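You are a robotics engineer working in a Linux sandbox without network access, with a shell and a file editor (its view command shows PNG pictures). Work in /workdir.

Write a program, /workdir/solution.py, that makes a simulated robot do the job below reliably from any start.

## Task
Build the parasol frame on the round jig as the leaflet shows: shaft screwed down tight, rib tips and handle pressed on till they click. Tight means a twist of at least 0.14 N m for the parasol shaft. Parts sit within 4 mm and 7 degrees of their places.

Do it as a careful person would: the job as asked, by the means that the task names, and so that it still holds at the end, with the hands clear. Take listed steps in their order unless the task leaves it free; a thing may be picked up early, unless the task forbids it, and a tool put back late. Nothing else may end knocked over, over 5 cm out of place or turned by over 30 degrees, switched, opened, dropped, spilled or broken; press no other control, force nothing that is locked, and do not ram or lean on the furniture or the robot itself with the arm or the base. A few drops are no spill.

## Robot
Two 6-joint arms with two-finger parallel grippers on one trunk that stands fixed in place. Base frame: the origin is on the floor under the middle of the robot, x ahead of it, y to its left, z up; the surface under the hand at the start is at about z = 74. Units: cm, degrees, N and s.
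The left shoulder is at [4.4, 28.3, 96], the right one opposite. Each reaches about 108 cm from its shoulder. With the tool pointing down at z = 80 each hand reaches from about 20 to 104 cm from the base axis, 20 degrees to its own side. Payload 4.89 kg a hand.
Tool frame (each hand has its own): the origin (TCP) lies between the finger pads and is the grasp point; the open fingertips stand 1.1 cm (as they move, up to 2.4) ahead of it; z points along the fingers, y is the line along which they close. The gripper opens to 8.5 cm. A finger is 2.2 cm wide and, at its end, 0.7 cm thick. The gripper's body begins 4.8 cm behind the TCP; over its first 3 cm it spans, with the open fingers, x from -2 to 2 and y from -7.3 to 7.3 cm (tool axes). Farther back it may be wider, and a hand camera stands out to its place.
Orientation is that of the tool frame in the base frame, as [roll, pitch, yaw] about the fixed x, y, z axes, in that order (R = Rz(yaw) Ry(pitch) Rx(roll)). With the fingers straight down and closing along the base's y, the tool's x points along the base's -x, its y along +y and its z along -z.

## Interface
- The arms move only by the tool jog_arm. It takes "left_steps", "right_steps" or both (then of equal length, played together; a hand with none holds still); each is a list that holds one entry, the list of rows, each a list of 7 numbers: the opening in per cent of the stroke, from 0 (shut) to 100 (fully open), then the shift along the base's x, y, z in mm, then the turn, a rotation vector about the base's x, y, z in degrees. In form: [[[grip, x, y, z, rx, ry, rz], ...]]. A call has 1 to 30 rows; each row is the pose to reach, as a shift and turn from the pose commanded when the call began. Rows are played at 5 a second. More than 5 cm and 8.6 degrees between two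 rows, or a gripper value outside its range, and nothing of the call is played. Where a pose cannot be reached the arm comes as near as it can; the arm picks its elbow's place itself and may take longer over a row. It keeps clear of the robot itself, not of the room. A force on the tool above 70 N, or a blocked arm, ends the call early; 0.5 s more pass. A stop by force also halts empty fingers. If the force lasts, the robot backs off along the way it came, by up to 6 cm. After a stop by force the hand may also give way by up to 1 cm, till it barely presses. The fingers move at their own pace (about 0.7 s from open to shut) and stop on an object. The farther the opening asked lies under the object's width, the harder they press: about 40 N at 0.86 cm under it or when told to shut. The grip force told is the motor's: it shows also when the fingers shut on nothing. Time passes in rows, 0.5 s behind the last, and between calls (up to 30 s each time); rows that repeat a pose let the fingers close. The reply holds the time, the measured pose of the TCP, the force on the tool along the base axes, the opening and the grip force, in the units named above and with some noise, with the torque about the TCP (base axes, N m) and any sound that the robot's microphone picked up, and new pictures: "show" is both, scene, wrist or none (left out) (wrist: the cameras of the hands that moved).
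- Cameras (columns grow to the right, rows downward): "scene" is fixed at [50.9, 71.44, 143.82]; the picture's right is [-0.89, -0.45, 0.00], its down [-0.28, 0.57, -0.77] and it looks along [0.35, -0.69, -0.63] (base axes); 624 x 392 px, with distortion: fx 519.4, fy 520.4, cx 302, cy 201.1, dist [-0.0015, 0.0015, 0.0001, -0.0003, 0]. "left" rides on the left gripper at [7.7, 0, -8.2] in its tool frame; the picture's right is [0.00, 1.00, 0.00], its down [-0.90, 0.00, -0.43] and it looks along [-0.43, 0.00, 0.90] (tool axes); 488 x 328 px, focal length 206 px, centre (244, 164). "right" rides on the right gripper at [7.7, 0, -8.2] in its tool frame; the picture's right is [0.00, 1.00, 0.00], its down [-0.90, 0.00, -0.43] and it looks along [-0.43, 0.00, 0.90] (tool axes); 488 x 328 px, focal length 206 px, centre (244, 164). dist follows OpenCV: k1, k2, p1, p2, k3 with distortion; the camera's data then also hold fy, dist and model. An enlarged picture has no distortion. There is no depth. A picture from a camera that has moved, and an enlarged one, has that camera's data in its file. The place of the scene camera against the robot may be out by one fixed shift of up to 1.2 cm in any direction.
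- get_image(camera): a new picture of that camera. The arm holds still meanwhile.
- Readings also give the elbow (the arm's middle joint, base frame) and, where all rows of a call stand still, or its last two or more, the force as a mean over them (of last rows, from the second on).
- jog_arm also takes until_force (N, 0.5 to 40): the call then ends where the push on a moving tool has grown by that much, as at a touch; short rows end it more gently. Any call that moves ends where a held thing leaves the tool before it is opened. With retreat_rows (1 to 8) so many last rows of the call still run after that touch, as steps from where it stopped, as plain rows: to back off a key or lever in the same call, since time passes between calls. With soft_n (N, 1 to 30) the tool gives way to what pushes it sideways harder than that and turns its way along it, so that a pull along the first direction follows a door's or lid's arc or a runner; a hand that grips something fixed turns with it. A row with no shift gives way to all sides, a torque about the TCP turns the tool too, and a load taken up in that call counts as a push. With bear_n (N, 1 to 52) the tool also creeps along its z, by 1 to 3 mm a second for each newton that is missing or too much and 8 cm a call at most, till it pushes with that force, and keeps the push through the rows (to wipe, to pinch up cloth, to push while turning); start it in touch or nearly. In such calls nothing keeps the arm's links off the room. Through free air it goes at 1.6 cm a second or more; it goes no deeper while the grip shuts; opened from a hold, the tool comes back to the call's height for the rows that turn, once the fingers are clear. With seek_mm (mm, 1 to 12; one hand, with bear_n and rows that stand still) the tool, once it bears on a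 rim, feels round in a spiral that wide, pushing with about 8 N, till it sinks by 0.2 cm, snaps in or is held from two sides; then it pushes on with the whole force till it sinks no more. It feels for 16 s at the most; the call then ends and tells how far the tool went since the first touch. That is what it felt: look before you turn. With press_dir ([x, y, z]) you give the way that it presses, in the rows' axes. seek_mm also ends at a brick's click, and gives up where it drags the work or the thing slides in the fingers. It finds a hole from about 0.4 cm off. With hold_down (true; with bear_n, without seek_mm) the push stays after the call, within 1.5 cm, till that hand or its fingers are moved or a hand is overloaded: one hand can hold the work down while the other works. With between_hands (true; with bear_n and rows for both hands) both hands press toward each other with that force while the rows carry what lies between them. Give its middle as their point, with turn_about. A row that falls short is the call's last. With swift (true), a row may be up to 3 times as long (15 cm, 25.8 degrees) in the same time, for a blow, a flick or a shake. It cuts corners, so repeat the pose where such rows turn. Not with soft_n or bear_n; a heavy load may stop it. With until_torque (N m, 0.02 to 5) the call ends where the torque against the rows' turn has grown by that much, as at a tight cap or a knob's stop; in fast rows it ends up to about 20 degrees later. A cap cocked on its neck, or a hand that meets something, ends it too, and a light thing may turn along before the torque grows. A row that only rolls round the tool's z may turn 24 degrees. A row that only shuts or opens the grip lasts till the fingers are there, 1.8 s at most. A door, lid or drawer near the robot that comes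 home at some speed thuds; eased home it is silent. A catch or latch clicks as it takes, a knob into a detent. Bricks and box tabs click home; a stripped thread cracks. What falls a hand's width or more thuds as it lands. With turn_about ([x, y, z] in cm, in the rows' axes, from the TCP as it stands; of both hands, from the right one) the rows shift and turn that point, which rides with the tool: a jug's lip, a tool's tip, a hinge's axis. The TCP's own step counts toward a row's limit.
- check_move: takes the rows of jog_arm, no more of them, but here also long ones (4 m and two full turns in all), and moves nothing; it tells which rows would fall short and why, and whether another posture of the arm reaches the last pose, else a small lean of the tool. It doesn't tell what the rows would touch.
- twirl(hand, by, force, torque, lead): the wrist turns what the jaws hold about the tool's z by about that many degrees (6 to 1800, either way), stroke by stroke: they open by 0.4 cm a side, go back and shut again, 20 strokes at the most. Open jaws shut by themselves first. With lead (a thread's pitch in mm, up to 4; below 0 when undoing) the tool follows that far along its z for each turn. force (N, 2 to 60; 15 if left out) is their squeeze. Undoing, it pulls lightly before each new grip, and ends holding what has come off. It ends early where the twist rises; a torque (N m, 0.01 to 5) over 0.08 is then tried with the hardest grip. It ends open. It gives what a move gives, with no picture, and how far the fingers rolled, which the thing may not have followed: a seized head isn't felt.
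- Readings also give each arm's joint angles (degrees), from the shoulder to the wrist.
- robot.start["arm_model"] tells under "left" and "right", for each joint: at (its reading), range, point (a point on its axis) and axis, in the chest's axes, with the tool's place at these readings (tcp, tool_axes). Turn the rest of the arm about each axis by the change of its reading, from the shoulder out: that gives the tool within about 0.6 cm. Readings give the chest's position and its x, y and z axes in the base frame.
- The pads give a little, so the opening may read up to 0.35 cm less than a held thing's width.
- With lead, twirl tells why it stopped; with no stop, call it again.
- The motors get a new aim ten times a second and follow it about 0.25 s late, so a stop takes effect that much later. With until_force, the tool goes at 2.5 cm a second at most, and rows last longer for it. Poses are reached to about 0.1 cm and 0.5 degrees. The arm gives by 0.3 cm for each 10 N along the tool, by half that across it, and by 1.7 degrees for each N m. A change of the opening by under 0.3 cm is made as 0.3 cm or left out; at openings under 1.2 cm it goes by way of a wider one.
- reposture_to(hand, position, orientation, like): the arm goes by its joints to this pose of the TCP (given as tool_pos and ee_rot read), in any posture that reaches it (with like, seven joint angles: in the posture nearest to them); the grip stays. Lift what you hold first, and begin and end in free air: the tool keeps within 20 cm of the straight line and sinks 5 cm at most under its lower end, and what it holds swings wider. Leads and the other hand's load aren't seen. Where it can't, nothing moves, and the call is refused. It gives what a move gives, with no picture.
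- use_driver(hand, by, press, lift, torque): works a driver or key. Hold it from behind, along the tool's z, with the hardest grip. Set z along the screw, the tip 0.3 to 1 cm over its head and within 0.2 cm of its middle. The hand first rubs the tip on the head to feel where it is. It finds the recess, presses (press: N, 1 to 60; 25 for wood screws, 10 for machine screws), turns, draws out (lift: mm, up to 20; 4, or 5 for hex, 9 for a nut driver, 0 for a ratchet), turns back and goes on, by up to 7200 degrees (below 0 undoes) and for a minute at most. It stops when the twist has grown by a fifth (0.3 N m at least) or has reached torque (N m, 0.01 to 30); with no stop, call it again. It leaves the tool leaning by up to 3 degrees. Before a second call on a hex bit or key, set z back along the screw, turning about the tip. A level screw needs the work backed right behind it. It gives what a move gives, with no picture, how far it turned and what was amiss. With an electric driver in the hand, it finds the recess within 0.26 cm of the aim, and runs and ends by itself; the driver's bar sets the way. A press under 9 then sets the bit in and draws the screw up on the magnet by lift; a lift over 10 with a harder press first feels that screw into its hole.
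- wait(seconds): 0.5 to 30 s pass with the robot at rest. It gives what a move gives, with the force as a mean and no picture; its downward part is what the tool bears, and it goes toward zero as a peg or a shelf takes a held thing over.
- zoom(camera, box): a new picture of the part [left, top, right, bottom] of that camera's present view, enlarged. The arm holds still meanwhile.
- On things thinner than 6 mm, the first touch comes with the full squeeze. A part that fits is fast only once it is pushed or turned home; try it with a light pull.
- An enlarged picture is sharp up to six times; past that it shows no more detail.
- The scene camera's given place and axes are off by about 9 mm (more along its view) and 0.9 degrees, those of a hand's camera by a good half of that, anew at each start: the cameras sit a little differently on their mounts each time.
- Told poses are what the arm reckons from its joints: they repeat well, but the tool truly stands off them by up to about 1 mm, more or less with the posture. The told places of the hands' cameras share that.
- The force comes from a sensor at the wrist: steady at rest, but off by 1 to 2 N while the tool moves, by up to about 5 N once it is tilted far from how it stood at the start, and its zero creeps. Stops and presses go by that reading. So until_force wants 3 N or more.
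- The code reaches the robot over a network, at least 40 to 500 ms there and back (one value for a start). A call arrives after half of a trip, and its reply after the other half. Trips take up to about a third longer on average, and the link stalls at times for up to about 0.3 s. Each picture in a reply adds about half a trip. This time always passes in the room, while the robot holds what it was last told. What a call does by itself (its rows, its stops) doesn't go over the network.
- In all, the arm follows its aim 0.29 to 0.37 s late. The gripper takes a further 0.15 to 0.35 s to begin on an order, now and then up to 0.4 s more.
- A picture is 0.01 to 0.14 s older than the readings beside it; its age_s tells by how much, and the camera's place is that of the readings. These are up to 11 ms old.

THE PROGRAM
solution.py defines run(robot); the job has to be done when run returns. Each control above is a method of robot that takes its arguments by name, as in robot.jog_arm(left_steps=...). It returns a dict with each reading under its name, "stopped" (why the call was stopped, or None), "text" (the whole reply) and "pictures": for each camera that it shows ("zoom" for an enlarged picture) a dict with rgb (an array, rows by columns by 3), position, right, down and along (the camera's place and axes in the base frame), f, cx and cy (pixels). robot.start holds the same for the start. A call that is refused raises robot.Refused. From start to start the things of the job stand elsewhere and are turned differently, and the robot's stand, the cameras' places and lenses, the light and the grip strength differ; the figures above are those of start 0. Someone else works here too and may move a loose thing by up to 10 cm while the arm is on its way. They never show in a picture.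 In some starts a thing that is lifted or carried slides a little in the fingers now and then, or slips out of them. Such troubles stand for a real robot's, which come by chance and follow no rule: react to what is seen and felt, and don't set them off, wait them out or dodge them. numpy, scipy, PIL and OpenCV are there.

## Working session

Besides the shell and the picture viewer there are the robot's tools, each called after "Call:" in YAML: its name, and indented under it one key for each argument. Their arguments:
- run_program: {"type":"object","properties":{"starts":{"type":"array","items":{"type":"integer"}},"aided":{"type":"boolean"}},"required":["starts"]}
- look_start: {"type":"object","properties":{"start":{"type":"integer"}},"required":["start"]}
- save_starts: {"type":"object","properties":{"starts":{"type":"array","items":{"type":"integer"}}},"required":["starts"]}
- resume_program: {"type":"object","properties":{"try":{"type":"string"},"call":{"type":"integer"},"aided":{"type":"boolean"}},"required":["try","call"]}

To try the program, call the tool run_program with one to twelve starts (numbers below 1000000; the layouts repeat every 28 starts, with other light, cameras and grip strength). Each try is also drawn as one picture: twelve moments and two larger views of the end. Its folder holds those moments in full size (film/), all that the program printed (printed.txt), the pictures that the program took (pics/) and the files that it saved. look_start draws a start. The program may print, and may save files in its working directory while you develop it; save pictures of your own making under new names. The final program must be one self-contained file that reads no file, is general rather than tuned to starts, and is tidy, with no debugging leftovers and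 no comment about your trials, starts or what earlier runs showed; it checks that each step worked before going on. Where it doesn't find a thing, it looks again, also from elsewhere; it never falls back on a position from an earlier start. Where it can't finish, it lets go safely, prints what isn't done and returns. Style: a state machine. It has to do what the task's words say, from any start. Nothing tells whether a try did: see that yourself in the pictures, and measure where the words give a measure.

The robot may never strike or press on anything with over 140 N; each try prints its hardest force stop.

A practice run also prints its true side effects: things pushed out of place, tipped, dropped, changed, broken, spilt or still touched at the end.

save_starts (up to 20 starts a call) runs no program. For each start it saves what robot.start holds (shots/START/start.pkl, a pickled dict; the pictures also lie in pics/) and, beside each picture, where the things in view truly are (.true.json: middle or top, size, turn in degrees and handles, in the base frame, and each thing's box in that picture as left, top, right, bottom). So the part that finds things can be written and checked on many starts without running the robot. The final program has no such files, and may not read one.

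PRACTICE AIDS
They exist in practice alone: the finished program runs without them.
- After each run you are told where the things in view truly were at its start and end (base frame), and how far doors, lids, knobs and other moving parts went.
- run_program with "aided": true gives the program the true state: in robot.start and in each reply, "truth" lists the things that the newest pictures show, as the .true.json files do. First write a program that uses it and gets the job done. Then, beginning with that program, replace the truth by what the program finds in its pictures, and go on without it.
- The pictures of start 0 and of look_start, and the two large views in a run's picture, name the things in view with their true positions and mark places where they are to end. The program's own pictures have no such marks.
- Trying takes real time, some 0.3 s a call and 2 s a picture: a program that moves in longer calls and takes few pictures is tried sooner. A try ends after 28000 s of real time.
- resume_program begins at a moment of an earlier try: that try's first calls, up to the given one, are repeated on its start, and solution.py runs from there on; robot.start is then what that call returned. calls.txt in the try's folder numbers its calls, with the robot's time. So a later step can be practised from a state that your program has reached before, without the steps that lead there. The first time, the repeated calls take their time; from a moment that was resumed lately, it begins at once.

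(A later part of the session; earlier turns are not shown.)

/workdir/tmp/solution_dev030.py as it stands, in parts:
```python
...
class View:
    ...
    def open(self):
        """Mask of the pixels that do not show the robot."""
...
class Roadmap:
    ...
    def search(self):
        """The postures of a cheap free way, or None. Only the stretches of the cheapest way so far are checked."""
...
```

Call:
run_program:
  starts: [152,153,154,155,156,157,158,159,160,161,162,163]

```text
start 152: the program ran to its end; ended at 2327 s after 810 calls; force stops 0; side effects: none; picture: runs/043_start152/film.png
truly, at the start (base frame, cm): red crown middle [68.1, -21.7, 76.8], turned -10.0 degrees; parasol rib middle [95.3, 33.9, 78.2], turned -31.0 degrees; parasol rib middle [93.7, 31.3, 78.2], turned -31.0 degrees; parasol rib middle [92.1, 28.6, 78.2], turned -31.0 degrees; parasol rib middle [90.5, 26.0, 78.2], turned -31.0 degrees; parasol rib middle [88.9, 23.3, 78.2], turned -31.0 degrees; parasol rib middle [87.3, 20.7, 78.2], turned -31.0 degrees; keeper disc middle [80.1, -21.4, 74.4], turned 78.0 degrees; red runner middle [82.8, -57.8, 75.6], turned -138.0 degrees; red rib tip middle [66.6, -31.7, 75.2], turned -91.0 degrees; red rib tip middle [66.6, -34.7, 75.2], turned -91.0 degrees; red rib tip middle [66.5, -37.8, 75.2], turned -91.0 degrees; red rib tip middle [66.5, -40.9, 75.2], turned -91.0 degrees; red rib tip middle [66.4, -44.0, 75.2], turned -91.0 degrees; red rib tip middle [66.4, -47.1, 75.2], turned -91.0 degrees; parasol shaft middle [88.9, -37.2, 81.9], turned -90.0 degrees
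truly, at the end (base frame, cm): red crown middle [82.2, -4.0, 78.4], turned -30.0 degrees; parasol rib middle [73.8, 0.9, 80.7], turned 150.0 degrees; parasol rib middle [90.7, -8.9, 80.7], turned -30.0 degrees; parasol rib middle [73.8, -8.9, 80.7], turned -150.0 degrees; parasol rib middle [82.2, -13.8, 80.7], turned -90.0 degrees; parasol rib middle [82.2, 5.8, 80.7], turned 91.0 degrees; parasol rib middle [90.7, 0.9, 80.7], turned 30.0 degrees; keeper disc middle [82.3, -4.0, 79.5], turned -13.0 degrees; red runner middle [82.2, -4.1, 85.5], turned -114.0 degrees; red rib tip middle [82.1, 14.5, 82.8], turned -5.0 degrees; red rib tip middle [98.2, 5.3, 82.8], turned -66.0 degrees; red rib tip middle [82.2, -22.6, 82.8], turned -180.0 degrees; red rib tip middle [98.3, -13.3, 82.8], turned -113.0 degrees; red rib tip middle [66.1, 5.2, 82.7], turned 61.0 degrees; red rib tip middle [66.2, -13.3, 82.7], turned 120.0 degrees; parasol shaft middle [82.2, -4.0, 87.4], turned 136.0 degrees
The parasol frame is built.

start 153: the program ran to its end; ended at 2682 s after 1015 calls; force stops 0; side effects: none; picture: runs/043_start153/film.png
truly, at the start (base frame, cm): red crown middle [91.8, -29.9, 76.8], turned 100.0 degrees; parasol rib middle [83.3, 33.5, 78.2], turned -4.0 degrees; parasol rib middle [83.1, 30.4, 78.2], turned -4.0 degrees; parasol rib middle [82.9, 27.3, 78.2], turned -4.0 degrees; parasol rib middle [82.7, 24.3, 78.2], turned -4.0 degrees; parasol rib middle [82.5, 21.2, 78.2], turned -4.0 degrees; parasol rib middle [82.3, 18.1, 78.2], turned -4.0 degrees; keeper disc middle [79.6, -25.4, 74.4], turned 106.0 degrees; red runner middle [87.8, -22.9, 75.6], turned -121.0 degrees; red rib tip middle [71.8, -26.9, 75.2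], turned -90.0 degrees; red rib tip middle [71.8, -30.0, 75.2], turned -90.0 degrees; red rib tip middle [71.8, -33.1, 75.2], turned -90.0 degrees; red rib tip middle [71.8, -36.2, 75.2], turned -90.0 degrees; red rib tip middle [71.9, -39.3, 75.2], turned -90.0 degrees; red rib tip middle [71.9, -42.4, 75.2], turned -90.0 degrees; parasol shaft middle [102.5, -26.0, 81.9], turned -121.0 degrees
truly, at the end (base frame, cm): red crown middle [87.2, 1.0, 78.4], turned 150.0 degrees; parasol rib middle [87.2, 10.8, 80.7], turned 90.0 degrees; parasol rib middle [95.8, -3.9, 80.7], turned -30.0 degrees; parasol rib middle [78.8, -3.9, 80.7], turned -150.0 degrees; parasol rib middle [87.2, -8.8, 80.7], turned -90.0 degrees; parasol rib middle [78.8, 5.9, 80.7], turned 150.0 degrees; parasol rib middle [95.7, 5.9, 80.7], turned 30.0 degrees; keeper disc middle [87.2, 0.9, 79.5], turned -88.0 degrees; red runner middle [87.3, 1.0, 85.5], turned -161.0 degrees; red rib tip middle [103.2, 10.4, 82.8], turned -65.0 degrees; red rib tip middle [87.3, -17.6, 82.8], turned -174.0 degrees; red rib tip middle [103.3, -8.3, 82.8], turned -99.0 degrees; red rib tip middle [87.2, 19.5, 82.8], turned -12.0 degrees; red rib tip middle [71.2, -8.3, 82.7], turned 131.0 degrees; red rib tip middle [71.2, 10.3, 82.7], turned 54.0 degrees; parasol shaft middle [87.2, 1.0, 87.4], turned -156.0 degrees
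The parasol frame is built.

start 154: the program ran to its end; ended at 2576 s after 927 calls; force stops 0; side effects: none; picture: runs/043_start154/film.png
truly, at the start (base frame, cm): red crown middle [76.1, -31.2, 76.8], turned -73.0 degrees; parasol rib middle [87.9, 16.5, 78.2], turned -7.0 degrees; parasol rib middle [87.5, 13.4, 78.2], turned -7.0 degrees; parasol rib middle [87.1, 10.4, 78.2], turned -7.0 degrees; parasol rib middle [86.7, 7.3, 78.2], turned -7.0 degrees; parasol rib middle [86.3, 4.2, 78.2], turned -7.0 degrees; parasol rib middle [85.9, 1.1, 78.2], turned -7.0 degrees; keeper disc middle [88.3, -53.0, 74.4], turned -180.0 degrees; red runner middle [68.2, -26.4, 75.6], turned 117.0 degrees; red rib tip middle [72.8, -43.5, 75.2], turned -89.0 degrees; red rib tip middle [72.9, -46.6, 75.2], turned -89.0 degrees; red rib tip middle [72.9, -49.7, 75.2], turned -89.0 degrees; red rib tip middle [73.0, -52.8, 75.2], turned -89.0 degrees; red rib tip middle [73.1, -55.9, 75.2], turned -89.0 degrees; red rib tip middle [73.1, -59.0, 75.2], turned -89.0 degrees; parasol shaft middle [89.5, -43.3, 81.9], turned -127.0 degrees
truly, at the end (base frame, cm): red crown middle [87.2, -14.0, 78.4], turned 30.0 degrees; parasol rib middle [87.2, -4.2, 80.7], turned 90.0 degrees; parasol rib middle [95.7, -9.1, 80.7], turned 30.0 degrees; parasol rib middle [95.7, -18.9, 80.7], turned -30.0 degrees; parasol rib middle [78.7, -18.9, 80.7], turned -150.0 degrees; parasol rib middle [78.8, -9.1, 80.7], turned 150.0 degrees; parasol rib middle [87.2, -23.8, 80.7], turned -90.0 degrees; keeper disc middle [87.2, -13.9, 79.5], turned -148.0 degrees; red runner middle [87.3, -14.0, 85.5], turned 156.0 degrees; red rib tip middle [103.3,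 -23.3, 82.8], turned -108.0 degrees; red rib tip middle [87.3, 4.5, 82.8], turned -6.0 degrees; red rib tip middle [87.2, -32.6, 82.8], turned -180.0 degrees; red rib tip middle [103.3, -4.7, 82.8], turned -79.0 degrees; red rib tip middle [71.2, -4.8, 82.7], turned 60.0 degrees; red rib tip middle [71.1, -23.2, 82.7], turned 119.0 degrees; parasol shaft middle [87.2, -14.0, 87.4], turned -145.0 degrees
The parasol frame is built.

start 155: the program ran to its end; ended at 2336 s after 859 calls; force stops 0; side effects: none; picture: runs/043_start155/film.png
truly, at the start (base frame, cm): red crown middle [81.7, -29.3, 76.8], turned -106.0 degrees; parasol rib middle [75.7, 31.9, 78.2], turned 23.0 degrees; parasol rib middle [76.9, 29.0, 78.2], turned 23.0 degrees; parasol rib middle [78.1, 26.1, 78.2], turned 23.0 degrees; parasol rib middle [79.3, 23.3, 78.2], turned 23.0 degrees; parasol rib middle [80.5, 20.4, 78.2], turned 23.0 degrees; parasol rib middle [81.7, 17.5, 78.2], turned 23.0 degrees; keeper disc middle [68.8, -21.3, 74.4], turned -126.0 degrees; red runner middle [100.1, -43.6, 75.6], turned 13.0 degrees; red rib tip middle [66.1, -32.1, 75.2], turned -74.0 degrees; red rib tip middle [67.0, -35.1, 75.2], turned -74.0 degrees; red rib tip middle [67.8, -38.1, 75.2], turned -74.0 degrees; red rib tip middle [68.7, -41.0, 75.2], turned -74.0 degrees; red rib tip middle [69.5, -44.0, 75.2], turned -74.0 degrees; red rib tip middle [70.4, -47.0, 75.2], turned -74.0 degrees; parasol shaft middle [84.6, -50.1, 81.9], turned -81.0 degrees
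truly, at the end (base frame, cm): red crown middle [82.2, -9.0, 78.4], turned -30.0 degrees; parasol rib middle [73.7, -13.9, 80.7], turned -150.0 degrees; parasol rib middle [82.2, 0.8, 80.7], turned 91.0 degrees; parasol rib middle [73.8, -4.1, 80.7], turned 150.0 degrees; parasol rib middle [90.7, -13.9, 80.7], turned -30.0 degrees; parasol rib middle [82.2, -18.8, 80.7], turned -90.0 degrees; parasol rib middle [90.7, -4.1, 80.7], turned 30.0 degrees; keeper disc middle [82.2, -9.0, 79.5], turned -146.0 degrees; red runner middle [82.2, -9.1, 85.5], turned 111.0 degrees; red rib tip middle [66.2, 0.3, 82.7], turned 59.0 degrees; red rib tip middle [82.1, 9.5, 82.8], turned 1.0 degrees; red rib tip middle [98.3, 0.3, 82.8], turned -72.0 degrees; red rib tip middle [66.1, -18.2, 82.7], turned 120.0 degrees; red rib tip middle [82.2, -27.6, 82.8], turned -180.0 degrees; red rib tip middle [98.3, -18.3, 82.8], turned -114.0 degrees; parasol shaft middle [82.2, -9.0, 87.4], turned 169.0 degrees
The parasol frame is built.

start 156: the program ran to its end; ended at 2536 s after 871 calls; force stops 0; side effects: none; picture: runs/043_start156/film.png
truly, at the start (base frame, cm): red crown middle [80.4, -13.1, 76.8], turned 23.0 degrees; parasol rib middle [74.9, 34.1, 78.2], turned 25.0 degrees; parasol rib middle [76.2, 31.3, 78.2], turned 25.0 degrees; parasol rib middle [77.5, 28.5, 78.2], turned 25.0 degrees; parasol rib middle [78.8, 25.6, 78.2], turned 25.0 degrees; parasol rib middle [80.1, 22.8, 78.2], turned 25.0 degrees; parasol rib middle [81.4, 20.0, 78.2], turned 25.0 degrees; keeper disc middle [109.4, -27.3, 74.4], turned -60.0 degrees; red runner middle [78.2, -19.5, 75.6], turned -108.0 degrees; red rib tip middle [76.9, -27.0, 75.2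], turned -89.0 degrees; red rib tip middle [77.0, -30.1, 75.2], turned -89.0 degrees; red rib tip middle [77.0, -33.2, 75.2], turned -89.0 degrees; red rib tip middle [77.1, -36.3, 75.2], turned -89.0 degrees; red rib tip middle [77.1, -39.4, 75.2], turned -89.0 degrees; red rib tip middle [77.1, -42.5, 75.2], turned -89.0 degrees; parasol shaft middle [97.8, -25.7, 81.9], turned -53.0 degrees
truly, at the end (base frame, cm): red crown middle [82.2, 1.0, 78.4], turned -150.0 degrees; parasol rib middle [82.2, 10.8, 80.7], turned 90.0 degrees; parasol rib middle [82.2, -8.8, 80.7], turned -90.0 degrees; parasol rib middle [90.7, 5.9, 80.7], turned 30.0 degrees; parasol rib middle [90.7, -3.9, 80.7], turned -30.0 degrees; parasol rib middle [73.7, -3.9, 80.7], turned -150.0 degrees; parasol rib middle [73.7, 5.9, 80.7], turned 149.0 degrees; keeper disc middle [82.2, 1.0, 79.5], turned -29.0 degrees; red runner middle [82.3, 1.0, 85.5], turned -173.0 degrees; red rib tip middle [82.2, 19.5, 82.8], turned -5.0 degrees; red rib tip middle [98.2, 10.4, 82.8], turned -65.0 degrees; red rib tip middle [82.2, -17.6, 82.8], turned -180.0 degrees; red rib tip middle [98.3, -8.2, 82.8], turned -114.0 degrees; red rib tip middle [66.2, -8.3, 82.7], turned 120.0 degrees; red rib tip middle [66.1, 10.2, 82.7], turned 60.0 degrees; parasol shaft middle [82.2, 1.0, 87.4], turned -77.0 degrees
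The parasol frame is built.

start 157: the program ran to its end; ended at 2377 s after 870 calls; force stops 0; side effects: none; picture: runs/043_start157/film.png
truly, at the start (base frame, cm): red crown middle [81.1, -21.9, 76.8], turned -124.0 degrees; parasol rib middle [93.3, 34.0, 78.2], turned -36.0 degrees; parasol rib middle [91.4, 31.5, 78.2], turned -36.0 degrees; parasol rib middle [89.6, 29.0, 78.2], turned -36.0 degrees; parasol rib middle [87.8, 26.5, 78.2], turned -36.0 degrees; parasol rib middle [86.0, 23.9, 78.2], turned -36.0 degrees; parasol rib middle [84.1, 21.4, 78.2], turned -36.0 degrees; keeper disc middle [69.0, -12.8, 74.4], turned -14.0 degrees; red runner middle [80.4, -30.1, 75.6], turned 153.0 degrees; red rib tip middle [71.1, -29.7, 75.2], turned -78.0 degrees; red rib tip middle [71.8, -32.7, 75.2], turned -78.0 degrees; red rib tip middle [72.5, -35.8, 75.2], turned -78.0 degrees; red rib tip middle [73.1, -38.8, 75.2], turned -78.0 degrees; red rib tip middle [73.8, -41.8, 75.2], turned -78.0 degrees; red rib tip middle [74.4, -44.9, 75.2], turned -78.0 degrees; parasol shaft middle [89.4, -43.4, 81.9], turned -87.0 degrees
truly, at the end (base frame, cm): red crown middle [82.2, -4.0, 78.4], turned -90.0 degrees; parasol rib middle [73.7, -8.9, 80.7], turned -150.0 degrees; parasol rib middle [73.7, 0.8, 80.7], turned 150.0 degrees; parasol rib middle [90.7, 0.9, 80.7], turned 30.0 degrees; parasol rib middle [82.2, -13.8, 80.7], turned -90.0 degrees; parasol rib middle [90.7, -8.9, 80.7], turned -30.0 degrees; parasol rib middle [82.2, 5.8, 80.7], turned 91.0 degrees; keeper disc middle [82.2, -4.0, 79.5], turned -151.0 degrees; red runner middle [82.3, -4.0, 85.5], turned -64.0 degrees; red rib tip middle [98.3,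 -13.3, 82.8], turned -114.0 degrees; red rib tip middle [98.2, 5.4, 82.8], turned -65.0 degrees; red rib tip middle [82.1, 14.5, 82.8], turned -4.0 degrees; red rib tip middle [66.2, -13.2, 82.7], turned 120.0 degrees; red rib tip middle [66.1, 5.1, 82.8], turned 73.0 degrees; red rib tip middle [82.2, -22.6, 82.8], turned -167.0 degrees; parasol shaft middle [82.2, -4.0, 87.4], turned -71.0 degrees
The parasol frame is built.

start 158: the program ran to its end; ended at 2293 s after 828 calls; force stops 0; side effects: none; picture: runs/043_start158/film.png
truly, at the start (base frame, cm): red crown middle [84.2, -51.0, 76.8], turned 115.0 degrees; parasol rib middle [96.2, 31.3, 78.2], turned -33.0 degrees; parasol rib middle [94.6, 28.7, 78.2], turned -33.0 degrees; parasol rib middle [92.9, 26.1, 78.2], turned -33.0 degrees; parasol rib middle [91.2, 23.4, 78.2], turned -33.0 degrees; parasol rib middle [89.5, 20.8, 78.2], turned -33.0 degrees; parasol rib middle [87.9, 18.2, 78.2], turned -33.0 degrees; keeper disc middle [72.2, -17.4, 74.4], turned 63.0 degrees; red runner middle [87.7, -13.5, 75.6], turned -163.0 degrees; red rib tip middle [72.7, -26.5, 75.2], turned -61.0 degrees; red rib tip middle [74.2, -29.2, 75.2], turned -61.0 degrees; red rib tip middle [75.7, -31.9, 75.2], turned -61.0 degrees; red rib tip middle [77.2, -34.6, 75.2], turned -61.0 degrees; red rib tip middle [78.8, -37.3, 75.2], turned -61.0 degrees; red rib tip middle [80.3, -40.0, 75.2], turned -61.0 degrees; parasol shaft middle [90.5, -36.5, 81.9], turned -104.0 degrees
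truly, at the end (base frame, cm): red crown middle [87.2, 1.0, 78.4], turned -150.0 degrees; parasol rib middle [95.7, -3.9, 80.7], turned -30.0 degrees; parasol rib middle [95.7, 5.9, 80.7], turned 30.0 degrees; parasol rib middle [78.8, 5.9, 80.7], turned 150.0 degrees; parasol rib middle [78.7, -3.9, 80.7], turned -150.0 degrees; parasol rib middle [87.2, -8.8, 80.7], turned -90.0 degrees; parasol rib middle [87.2, 10.8, 80.7], turned 90.0 degrees; keeper disc middle [87.2, 0.9, 79.5], turned 8.0 degrees; red runner middle [87.2, 1.0, 85.5], turned -141.0 degrees; red rib tip middle [87.2, -17.6, 82.8], turned -174.0 degrees; red rib tip middle [103.3, 10.3, 82.8], turned -66.0 degrees; red rib tip middle [103.3, -8.3, 82.8], turned -100.0 degrees; red rib tip middle [87.1, 19.5, 82.8], turned 1.0 degrees; red rib tip middle [71.2, -8.3, 82.7], turned 120.0 degrees; red rib tip middle [71.2, 10.3, 82.7], turned 55.0 degrees; parasol shaft middle [87.2, 1.0, 87.4], turned -54.0 degrees
The parasol frame is built.

start 159: the program ran to its end; ended at 2286 s after 884 calls; force stops 0; side effects: none; picture: runs/043_start159/film.png
truly, at the start (base frame, cm): red crown middle [73.6, -33.7, 76.8], turned 129.0 degrees; parasol rib middle [78.3, 22.0, 78.2], turned -8.0 degrees; parasol rib middle [77.9, 18.9, 78.2], turned -8.0 degrees; parasol rib middle [77.5, 15.8, 78.2], turned -8.0 degrees; parasol rib middle [77.1, 12.8, 78.2], turned -8.0 degrees; parasol rib middle [76.7, 9.7, 78.2], turned -8.0 degrees; parasol rib middle [76.3, 6.6, 78.2], turned -8.0 degrees; keeper disc middle [84.9, -44.3, 74.4], turned -134.0 degrees; red runner middle [78.0, -26.5, 75.6], turned 146.0 degrees; red rib tip middle [71.5, -43.2, 75.2], turned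 -79.0 degrees; red rib tip middle [72.1, -46.3, 75.2], turned -79.0 degrees; red rib tip middle [72.7, -49.3, 75.2], turned -79.0 degrees; red rib tip middle [73.3, -52.4, 75.2], turned -79.0 degrees; red rib tip middle [73.9, -55.4, 75.2], turned -79.0 degrees; red rib tip middle [74.5, -58.5, 75.2], turned -79.0 degrees; parasol shaft middle [96.5, -55.3, 81.9], turned -105.0 degrees
truly, at the end (base frame, cm): red crown middle [87.2, -14.0, 78.4], turned 150.0 degrees; parasol rib middle [95.7, -9.1, 80.7], turned 30.0 degrees; parasol rib middle [95.8, -18.9, 80.7], turned -30.0 degrees; parasol rib middle [87.2, -4.2, 80.7], turned 90.0 degrees; parasol rib middle [78.8, -9.1, 80.7], turned 151.0 degrees; parasol rib middle [87.2, -23.8, 80.7], turned -90.0 degrees; parasol rib middle [78.7, -18.9, 80.7], turned -150.0 degrees; keeper disc middle [87.2, -14.0, 79.5], turned -12.0 degrees; red runner middle [87.3, -14.0, 85.5], turned 166.0 degrees; red rib tip middle [87.2, 4.5, 82.8], turned -5.0 degrees; red rib tip middle [103.3, -23.2, 82.8], turned -91.0 degrees; red rib tip middle [103.3, -4.7, 82.8], turned -53.0 degrees; red rib tip middle [87.2, -32.6, 82.8], turned 180.0 degrees; red rib tip middle [71.2, -23.3, 82.7], turned 121.0 degrees; red rib tip middle [71.2, -4.8, 82.8], turned 36.0 degrees; parasol shaft middle [87.2, -14.0, 87.4], turned -14.0 degrees
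INSERT: the right arm stopped on its way: stopped in row 6 (right hand): the held thing left the tool; the commanded pose is now the measured one
The parasol frame is built.

start 160: the program ran to its end; ended at 2197 s after 859 calls; force stops 0; side effects: none; picture: runs/043_start160/film.png
truly, at the start (base frame, cm): red crown middle [78.5, -54.1, 76.8], turned -30.0 degrees; parasol rib middle [71.3, 33.8, 78.2], turned 12.0 degrees; parasol rib middle [72.0, 30.8, 78.2], turned 12.0 degrees; parasol rib middle [72.6, 27.8, 78.2], turned 12.0 degrees; parasol rib middle [73.2, 24.7, 78.2], turned 12.0 degrees; parasol rib middle [73.8, 21.7, 78.2], turned 12.0 degrees; parasol rib middle [74.5, 18.7, 78.2], turned 12.0 degrees; keeper disc middle [88.8, -19.8, 74.4], turned -101.0 degrees; red runner middle [75.8, -38.6, 75.6], turned -80.0 degrees; red rib tip middle [67.7, -28.9, 75.2], turned -83.0 degrees; red rib tip middle [68.1, -31.9, 75.2], turned -83.0 degrees; red rib tip middle [68.5, -35.0, 75.2], turned -83.0 degrees; red rib tip middle [68.9, -38.1, 75.2], turned -83.0 degrees; red rib tip middle [69.3, -41.2, 75.2], turned -83.0 degrees; red rib tip middle [69.7, -44.2, 75.2], turned -83.0 degrees; parasol shaft middle [90.1, -45.5, 81.9], turned -110.0 degrees
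truly, at the end (base frame, cm): red crown middle [82.2, -4.0, 78.4], turned 150.0 degrees; parasol rib middle [73.8, -8.9, 80.7], turned -150.0 degrees; parasol rib middle [82.3, 5.8, 80.7], turned 90.0 degrees; parasol rib middle [82.2, -13.8, 80.7], turned -90.0 degrees; parasol rib middle [73.8, 0.9, 80.7], turned 150.0 degrees; parasol rib middle [90.7, -8.9, 80.7], turned -30.0 degrees; parasol rib middle [90.7, 0.9, 80.7], turned 30.0 degrees; keeper disc middle [82.2, -4.0, 79.5], turned 65.0 degrees; red runner middle [82.2, -4.1, 85.5], turned 92.0 degrees; red rib tip middle [82.2, 14.5, 82.8], turned -5.0 degrees; red rib tip middle [82.3, -22.6, 82.8], turned -179.0 degrees; red rib tip middle [98.3, 5.3, 82.8], turned -65.0 degrees; red rib tip middle [98.3, -13.3, 82.8], turned -114.0 degrees; red rib tip middle [66.2, -13.3, 82.7], turned 121.0 degrees; red rib tip middle [66.2, 5.3, 82.7], turned 60.0 degrees; parasol shaft middle [82.2, -4.0, 87.4], turned -101.0 degrees
The parasol frame is built.

start 161: the program ran to its end; ended at 2417 s after 947 calls; force stops 0; side effects: none; picture: runs/043_start161/film.png
truly, at the start (base frame, cm): red crown middle [88.9, -26.8, 76.8], turned -22.0 degrees; parasol rib middle [76.7, 27.5, 78.2], turned -3.0 degrees; parasol rib middle [76.6, 24.4, 78.2], turned -3.0 degrees; parasol rib middle [76.4, 21.3, 78.2], turned -3.0 degrees; parasol rib middle [76.2, 18.2, 78.2], turned -3.0 degrees; parasol rib middle [76.0, 15.1, 78.2], turned -3.0 degrees; parasol rib middle [75.8, 12.0, 78.2], turned -3.0 degrees; keeper disc middle [68.9, -21.8, 74.4], turned 111.0 degrees; red runner middle [67.7, -12.2, 75.6], turned 31.0 degrees; red rib tip middle [65.7, -33.5, 75.2], turned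 -82.0 degrees; red rib tip middle [66.1, -36.6, 75.2], turned -82.0 degrees; red rib tip middle [66.6, -39.7, 75.2], turned -82.0 degrees; red rib tip middle [67.0, -42.7, 75.2], turned -82.0 degrees; red rib tip middle [67.5, -45.8, 75.2], turned -82.0 degrees; red rib tip middle [67.9, -48.9, 75.2], turned -82.0 degrees; parasol shaft middle [96.8, -46.8, 81.9], turned -53.0 degrees
truly, at the end (base frame, cm): red crown middle [82.2, -9.0, 78.4], turned -150.0 degrees; parasol rib middle [82.2, 0.8, 80.7], turned 90.0 degrees; parasol rib middle [73.8, -13.9, 80.7], turned -150.0 degrees; parasol rib middle [82.2, -18.8, 80.7], turned -90.0 degrees; parasol rib middle [90.7, -4.1, 80.7], turned 30.0 degrees; parasol rib middle [90.7, -13.9, 80.7], turned -30.0 degrees; parasol rib middle [73.8, -4.1, 80.7], turned 150.0 degrees; keeper disc middle [82.2, -9.0, 79.5], turned -91.0 degrees; red runner middle [82.3, -9.0, 85.5], turned 158.0 degrees; red rib tip middle [66.2, -18.3, 82.8], turned 120.0 degrees; red rib tip middle [98.3, -18.3, 82.8], turned -114.0 degrees; red rib tip middle [82.2, -27.6, 82.8], turned -179.0 degrees; red rib tip middle [98.3, 0.3, 82.8], turned -66.0 degrees; red rib tip middle [82.0, 9.5, 82.7], turned 1.0 degrees; red rib tip middle [66.2, 0.3, 82.7], turned 60.0 degrees; parasol shaft middle [82.2, -9.0, 87.4], turned -107.0 degrees
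The parasol frame is built.

start 162: the program ran to its end; ended at 2321 s after 814 calls; force stops 0; side effects: none; picture: runs/043_start162/film.png
truly, at the start (base frame, cm): red crown middle [103.6, -32.9, 76.8], turned 88.0 degrees; parasol rib middle [78.9, 28.1, 78.2], turned 18.0 degrees; parasol rib middle [79.9, 25.1, 78.2], turned 18.0 degrees; parasol rib middle [80.9, 22.2, 78.2], turned 18.0 degrees; parasol rib middle [81.8, 19.2, 78.2], turned 18.0 degrees; parasol rib middle [82.8, 16.3, 78.2], turned 18.0 degrees; parasol rib middle [83.7, 13.3, 78.2], turned 18.0 degrees; keeper disc middle [72.4, -18.4, 74.4], turned 136.0 degrees; red runner middle [97.0, -43.3, 75.6], turned 140.0 degrees; red rib tip middle [70.1, -28.8, 75.2], turned -101.0 degrees; red rib tip middle [69.5, -31.8, 75.2], turned -101.0 degrees; red rib tip middle [68.9, -34.9, 75.2], turned -101.0 degrees; red rib tip middle [68.3, -37.9, 75.2], turned -101.0 degrees; red rib tip middle [67.7, -41.0, 75.2], turned -101.0 degrees; red rib tip middle [67.1, -44.0, 75.2], turned -101.0 degrees; parasol shaft middle [79.3, -42.4, 81.9], turned -88.0 degrees
truly, at the end (base frame, cm): red crown middle [82.2, -4.0, 78.4], turned 30.0 degrees; parasol rib middle [90.7, -8.9, 80.7], turned -30.0 degrees; parasol rib middle [73.7, -8.9, 80.7], turned -150.0 degrees; parasol rib middle [82.2, 5.8, 80.7], turned 90.0 degrees; parasol rib middle [73.8, 0.9, 80.7], turned 150.0 degrees; parasol rib middle [82.2, -13.8, 80.7], turned -90.0 degrees; parasol rib middle [90.7, 0.9, 80.7], turned 30.0 degrees; keeper disc middle [82.2, -3.9, 79.5], turned 106.0 degrees; red runner middle [82.2, -4.0, 85.5], turned 180.0 degrees; red rib tip middle [82.2, -22.6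, 82.8], turned -179.0 degrees; red rib tip middle [98.3, -13.3, 82.8], turned -114.0 degrees; red rib tip middle [98.3, 5.3, 82.8], turned -66.0 degrees; red rib tip middle [66.2, -13.3, 82.7], turned 120.0 degrees; red rib tip middle [82.1, 14.5, 82.8], turned -5.0 degrees; red rib tip middle [66.2, 5.2, 82.7], turned 61.0 degrees; parasol shaft middle [82.2, -4.0, 87.4], turned 142.0 degrees
The parasol frame is built.

start 163: the program ran to its end; ended at 2457 s after 856 calls; force stops 0; side effects: none; picture: runs/043_start163/film.png
truly, at the start (base frame, cm): red crown middle [84.2, -54.0, 76.8], turned -86.0 degrees; parasol rib middle [85.6, 31.0, 78.2], turned -8.0 degrees; parasol rib middle [85.2, 28.0, 78.2], turned -8.0 degrees; parasol rib middle [84.8, 24.9, 78.2], turned -8.0 degrees; parasol rib middle [84.4, 21.8, 78.2], turned -8.0 degrees; parasol rib middle [83.9, 18.8, 78.2], turned -8.0 degrees; parasol rib middle [83.5, 15.7, 78.2], turned -8.0 degrees; keeper disc middle [82.1, -46.7, 74.4], turned 164.0 degrees; red runner middle [89.0, -17.6, 75.6], turned 19.0 degrees; red rib tip middle [69.9, -33.8, 75.2], turned -89.0 degrees; red rib tip middle [70.0, -36.9, 75.2], turned -89.0 degrees; red rib tip middle [70.1, -40.0, 75.2], turned -89.0 degrees; red rib tip middle [70.1, -43.1, 75.2], turned -89.0 degrees; red rib tip middle [70.2, -46.2, 75.2], turned -89.0 degrees; red rib tip middle [70.2, -49.3, 75.2], turned -89.0 degrees; parasol shaft middle [94.8, -37.9, 81.9], turned -90.0 degrees
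truly, at the end (base frame, cm): red crown middle [82.2, -4.0, 78.4], turned -30.0 degrees; parasol rib middle [82.2, -13.8, 80.7], turned -90.0 degrees; parasol rib middle [82.2, 5.8, 80.7], turned 91.0 degrees; parasol rib middle [90.8, -8.9, 80.7], turned -30.0 degrees; parasol rib middle [73.8, -8.9, 80.7], turned -150.0 degrees; parasol rib middle [90.7, 0.9, 80.7], turned 30.0 degrees; parasol rib middle [73.7, 0.9, 80.7], turned 150.0 degrees; keeper disc middle [82.2, -4.1, 79.5], turned -102.0 degrees; red runner middle [82.2, -4.0, 85.5], turned -49.0 degrees; red rib tip middle [82.3, -22.6, 82.8], turned -179.0 degrees; red rib tip middle [98.3, -13.3, 82.8], turned -114.0 degrees; red rib tip middle [98.3, 5.3, 82.8], turned -65.0 degrees; red rib tip middle [82.2, 14.5, 82.8], turned -5.0 degrees; red rib tip middle [66.2, -13.3, 82.7], turned 120.0 degrees; red rib tip middle [66.1, 5.2, 82.7], turned 60.0 degrees; parasol shaft middle [82.2, -4.0, 87.4], turned -27.0 degrees
The parasol frame is built.
```

```bash
cd /workdir && python3 - <<'E'
import cv2,numpy as np
for name,rng in (('m',range(152,158)),('m2',range(158,164))):
    ims=[]
    for n in rng:
        im=cv2.imread(f'runs/043_start{n}/film.png')[660:910,0:640]
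        im=cv2.resize(im,None,fx=1.4,fy=1.4,interpolation=cv2.INTER_CUBIC)
        cv2.putText(im,str(n),(5,25),0,.9,(255,255,255),2); ims.append(im)
    cv2.imwrite(f'tmp/{name}.png',np.vstack([np.hstack(ims[i:i+2]) for i in (0,2,4)]))
E
cmp solution.py bak/solution_17.py && echo same; grep -n -i -B1 -A1 'left the tool' runs/043_start159/calls.txt | cut -c1-260; head -3 runs/043_start159/calls.txt | cut -c1-200; for n in $(seq 152 163); do echo -n "$n:$(grep -ci 'snap\|click' runs/043_start$n/calls.txt) "; done
```

```text
same
1 2.8 s jog_arm
2 2.8 s get_image
3 6.2 s jog_arm
152:0 153:0 154:0 155:0 156:0 157:0 158:0 159:0 160:0 161:0 162:0 163:0 
```

View /workdir/tmp/m.png

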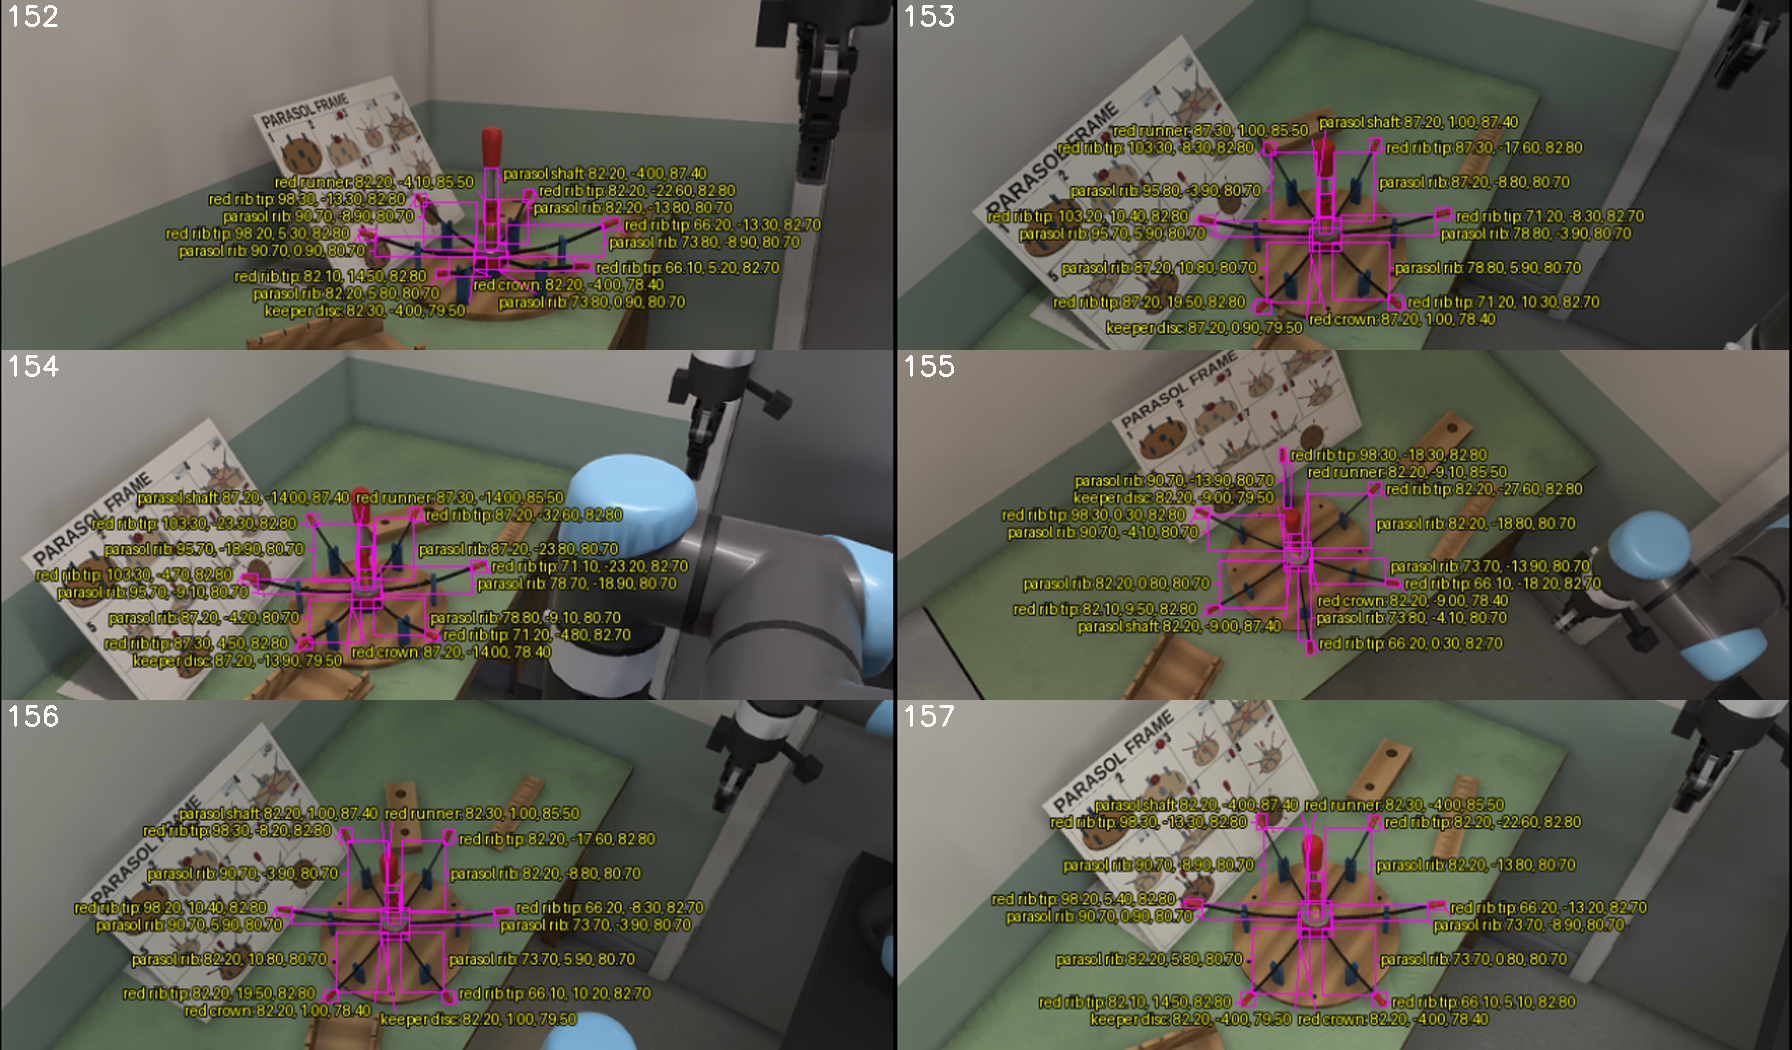

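View /workdir/tmp/m2.png

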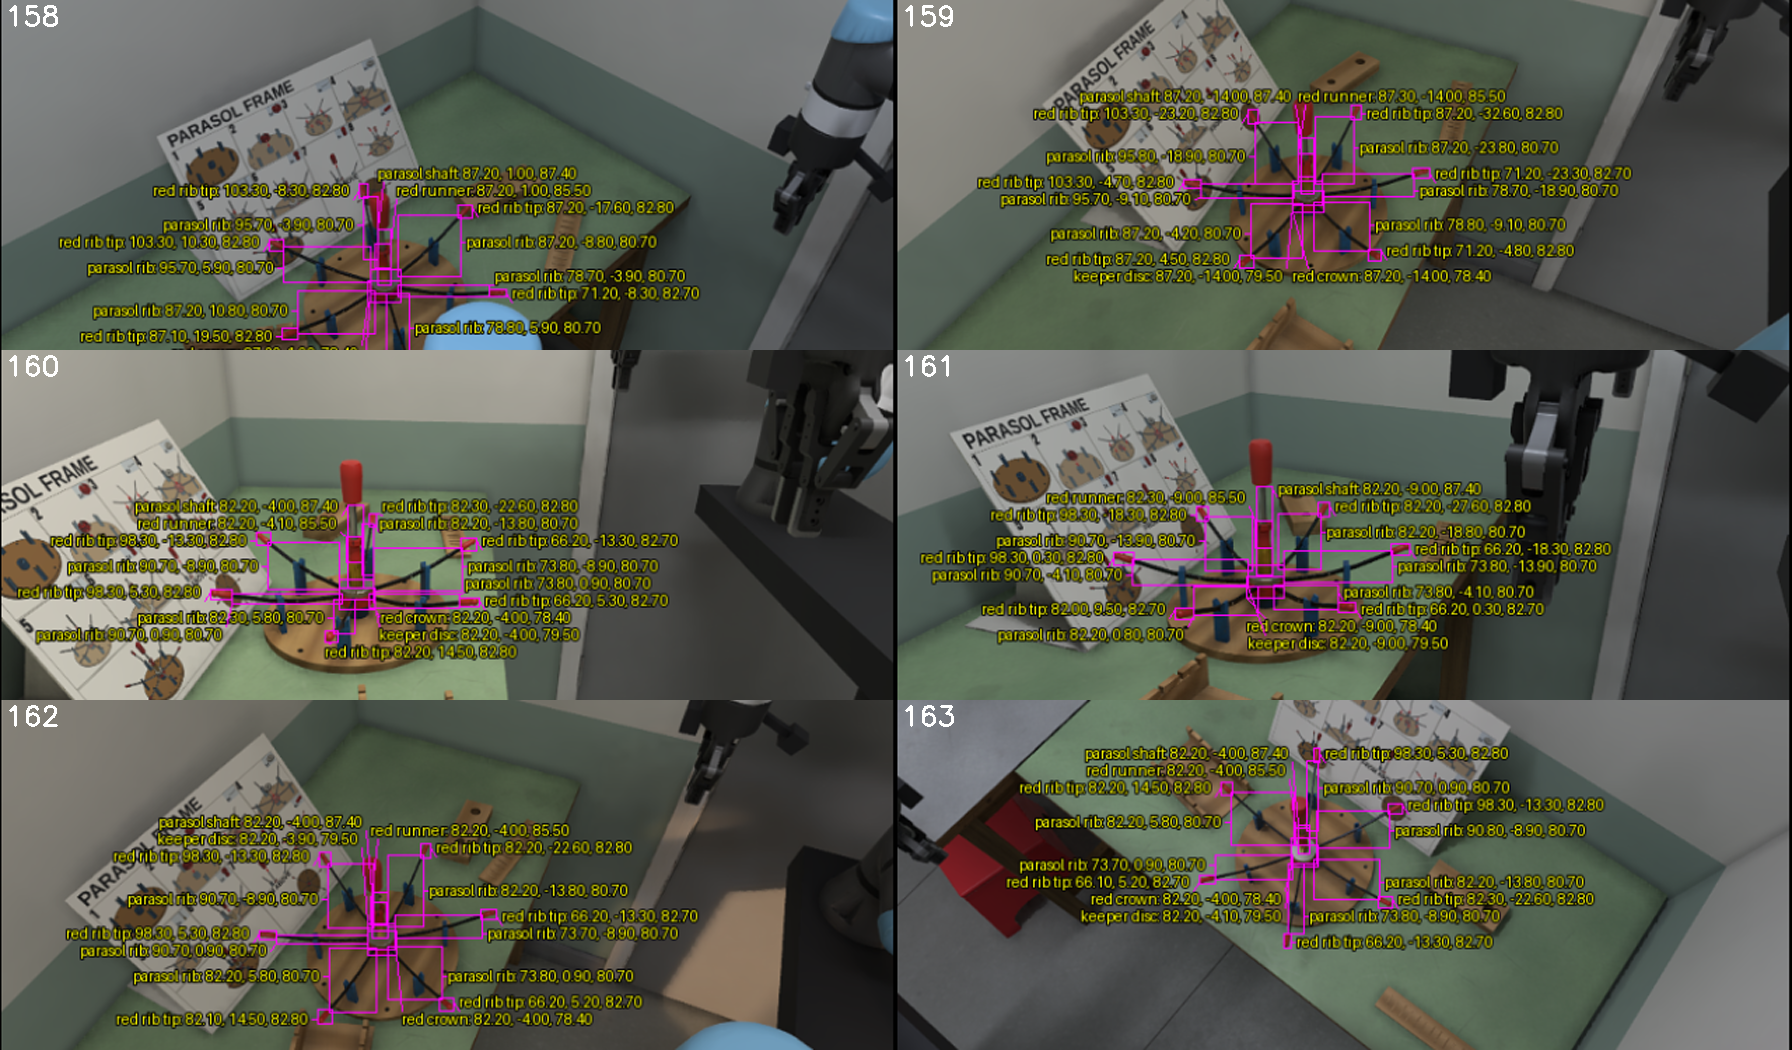

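```bash
cd /workdir && python3 - <<'E'
import re,glob,cv2,numpy as np
for f in sorted(glob.glob('runs/042_*/trace.txt')):
    T=open(f).read(); blocks=re.split(r'\n(?=INSERT)',T)
    pr=[b.split('\nCHECK')[0] for b in blocks if '\nPRESS' in b]
    print(f.split('/')[1][-3:],len(pr),sum(bool(re.search('snap|click',b)) for b in pr),end=' | ')
C=[l.split() for l in open('runs/043_start159/calls.txt')]
g=[int(c[0]) for c in C if c[3]=='get_image']
starts=[b for a,b in zip([-99]+g,g) if b-a>12]; print('\n',starts)
pics=[int(c[0]) for c in C if c[3] in('get_image','zoom')]
files=sorted(glob.glob('runs/043_start159/pics/*.png')); print(len(pics),len(files),files[:5],files[-2:])
print([(s,pics.index(s),C[s-1][1]) for s in starts])
E
```

```text
140 7 7 | 141 7 7 | 142 7 7 | 143 7 7 | 144 7 7 | 145 7 7 | 146 7 7 | 147 7 7 | 148 7 7 | 149 7 7 | 150 7 7 | 151 7 7 | 
 [2, 44, 247, 810]
186 189 ['runs/043_start159/pics/000_left.png', 'runs/043_start159/pics/000_right.png', 'runs/043_start159/pics/000_scene.png', 'runs/043_start159/pics/002_left.png', 'runs/043_start159/pics/005_right.png'] ['runs/043_start159/pics/945_zoom.png', 'runs/043_start159/pics/946_zoom.png']
[(2, 0, '2.8'), (44, 16, '124.6'), (247, 81, '707.2'), (810, 155, '2117.9')]
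```

```bash
cd /workdir && python3 - <<'E'
import glob,cv2,numpy as np
files=sorted(glob.glob('runs/043_start159/pics/*.png'))[3:]
print(files[152:156])
cv2.imwrite('tmp/m.png',np.hstack([cv2.resize(cv2.imread(f),(440,296)) for f in files[152:155]]))
E
```

```text
['runs/043_start159/pics/844_zoom.png', 'runs/043_start159/pics/847_zoom.png', 'runs/043_start159/pics/862_zoom.png', 'runs/043_start159/pics/874_left.png']
```

View /workdir/tmp/m.png

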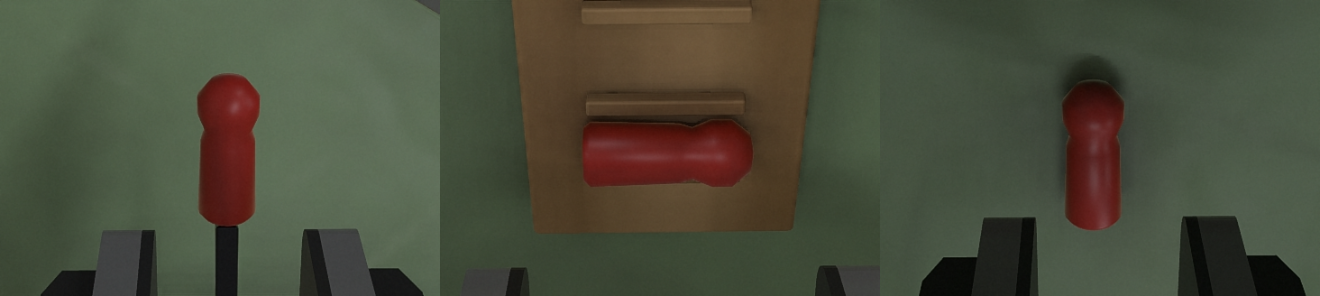

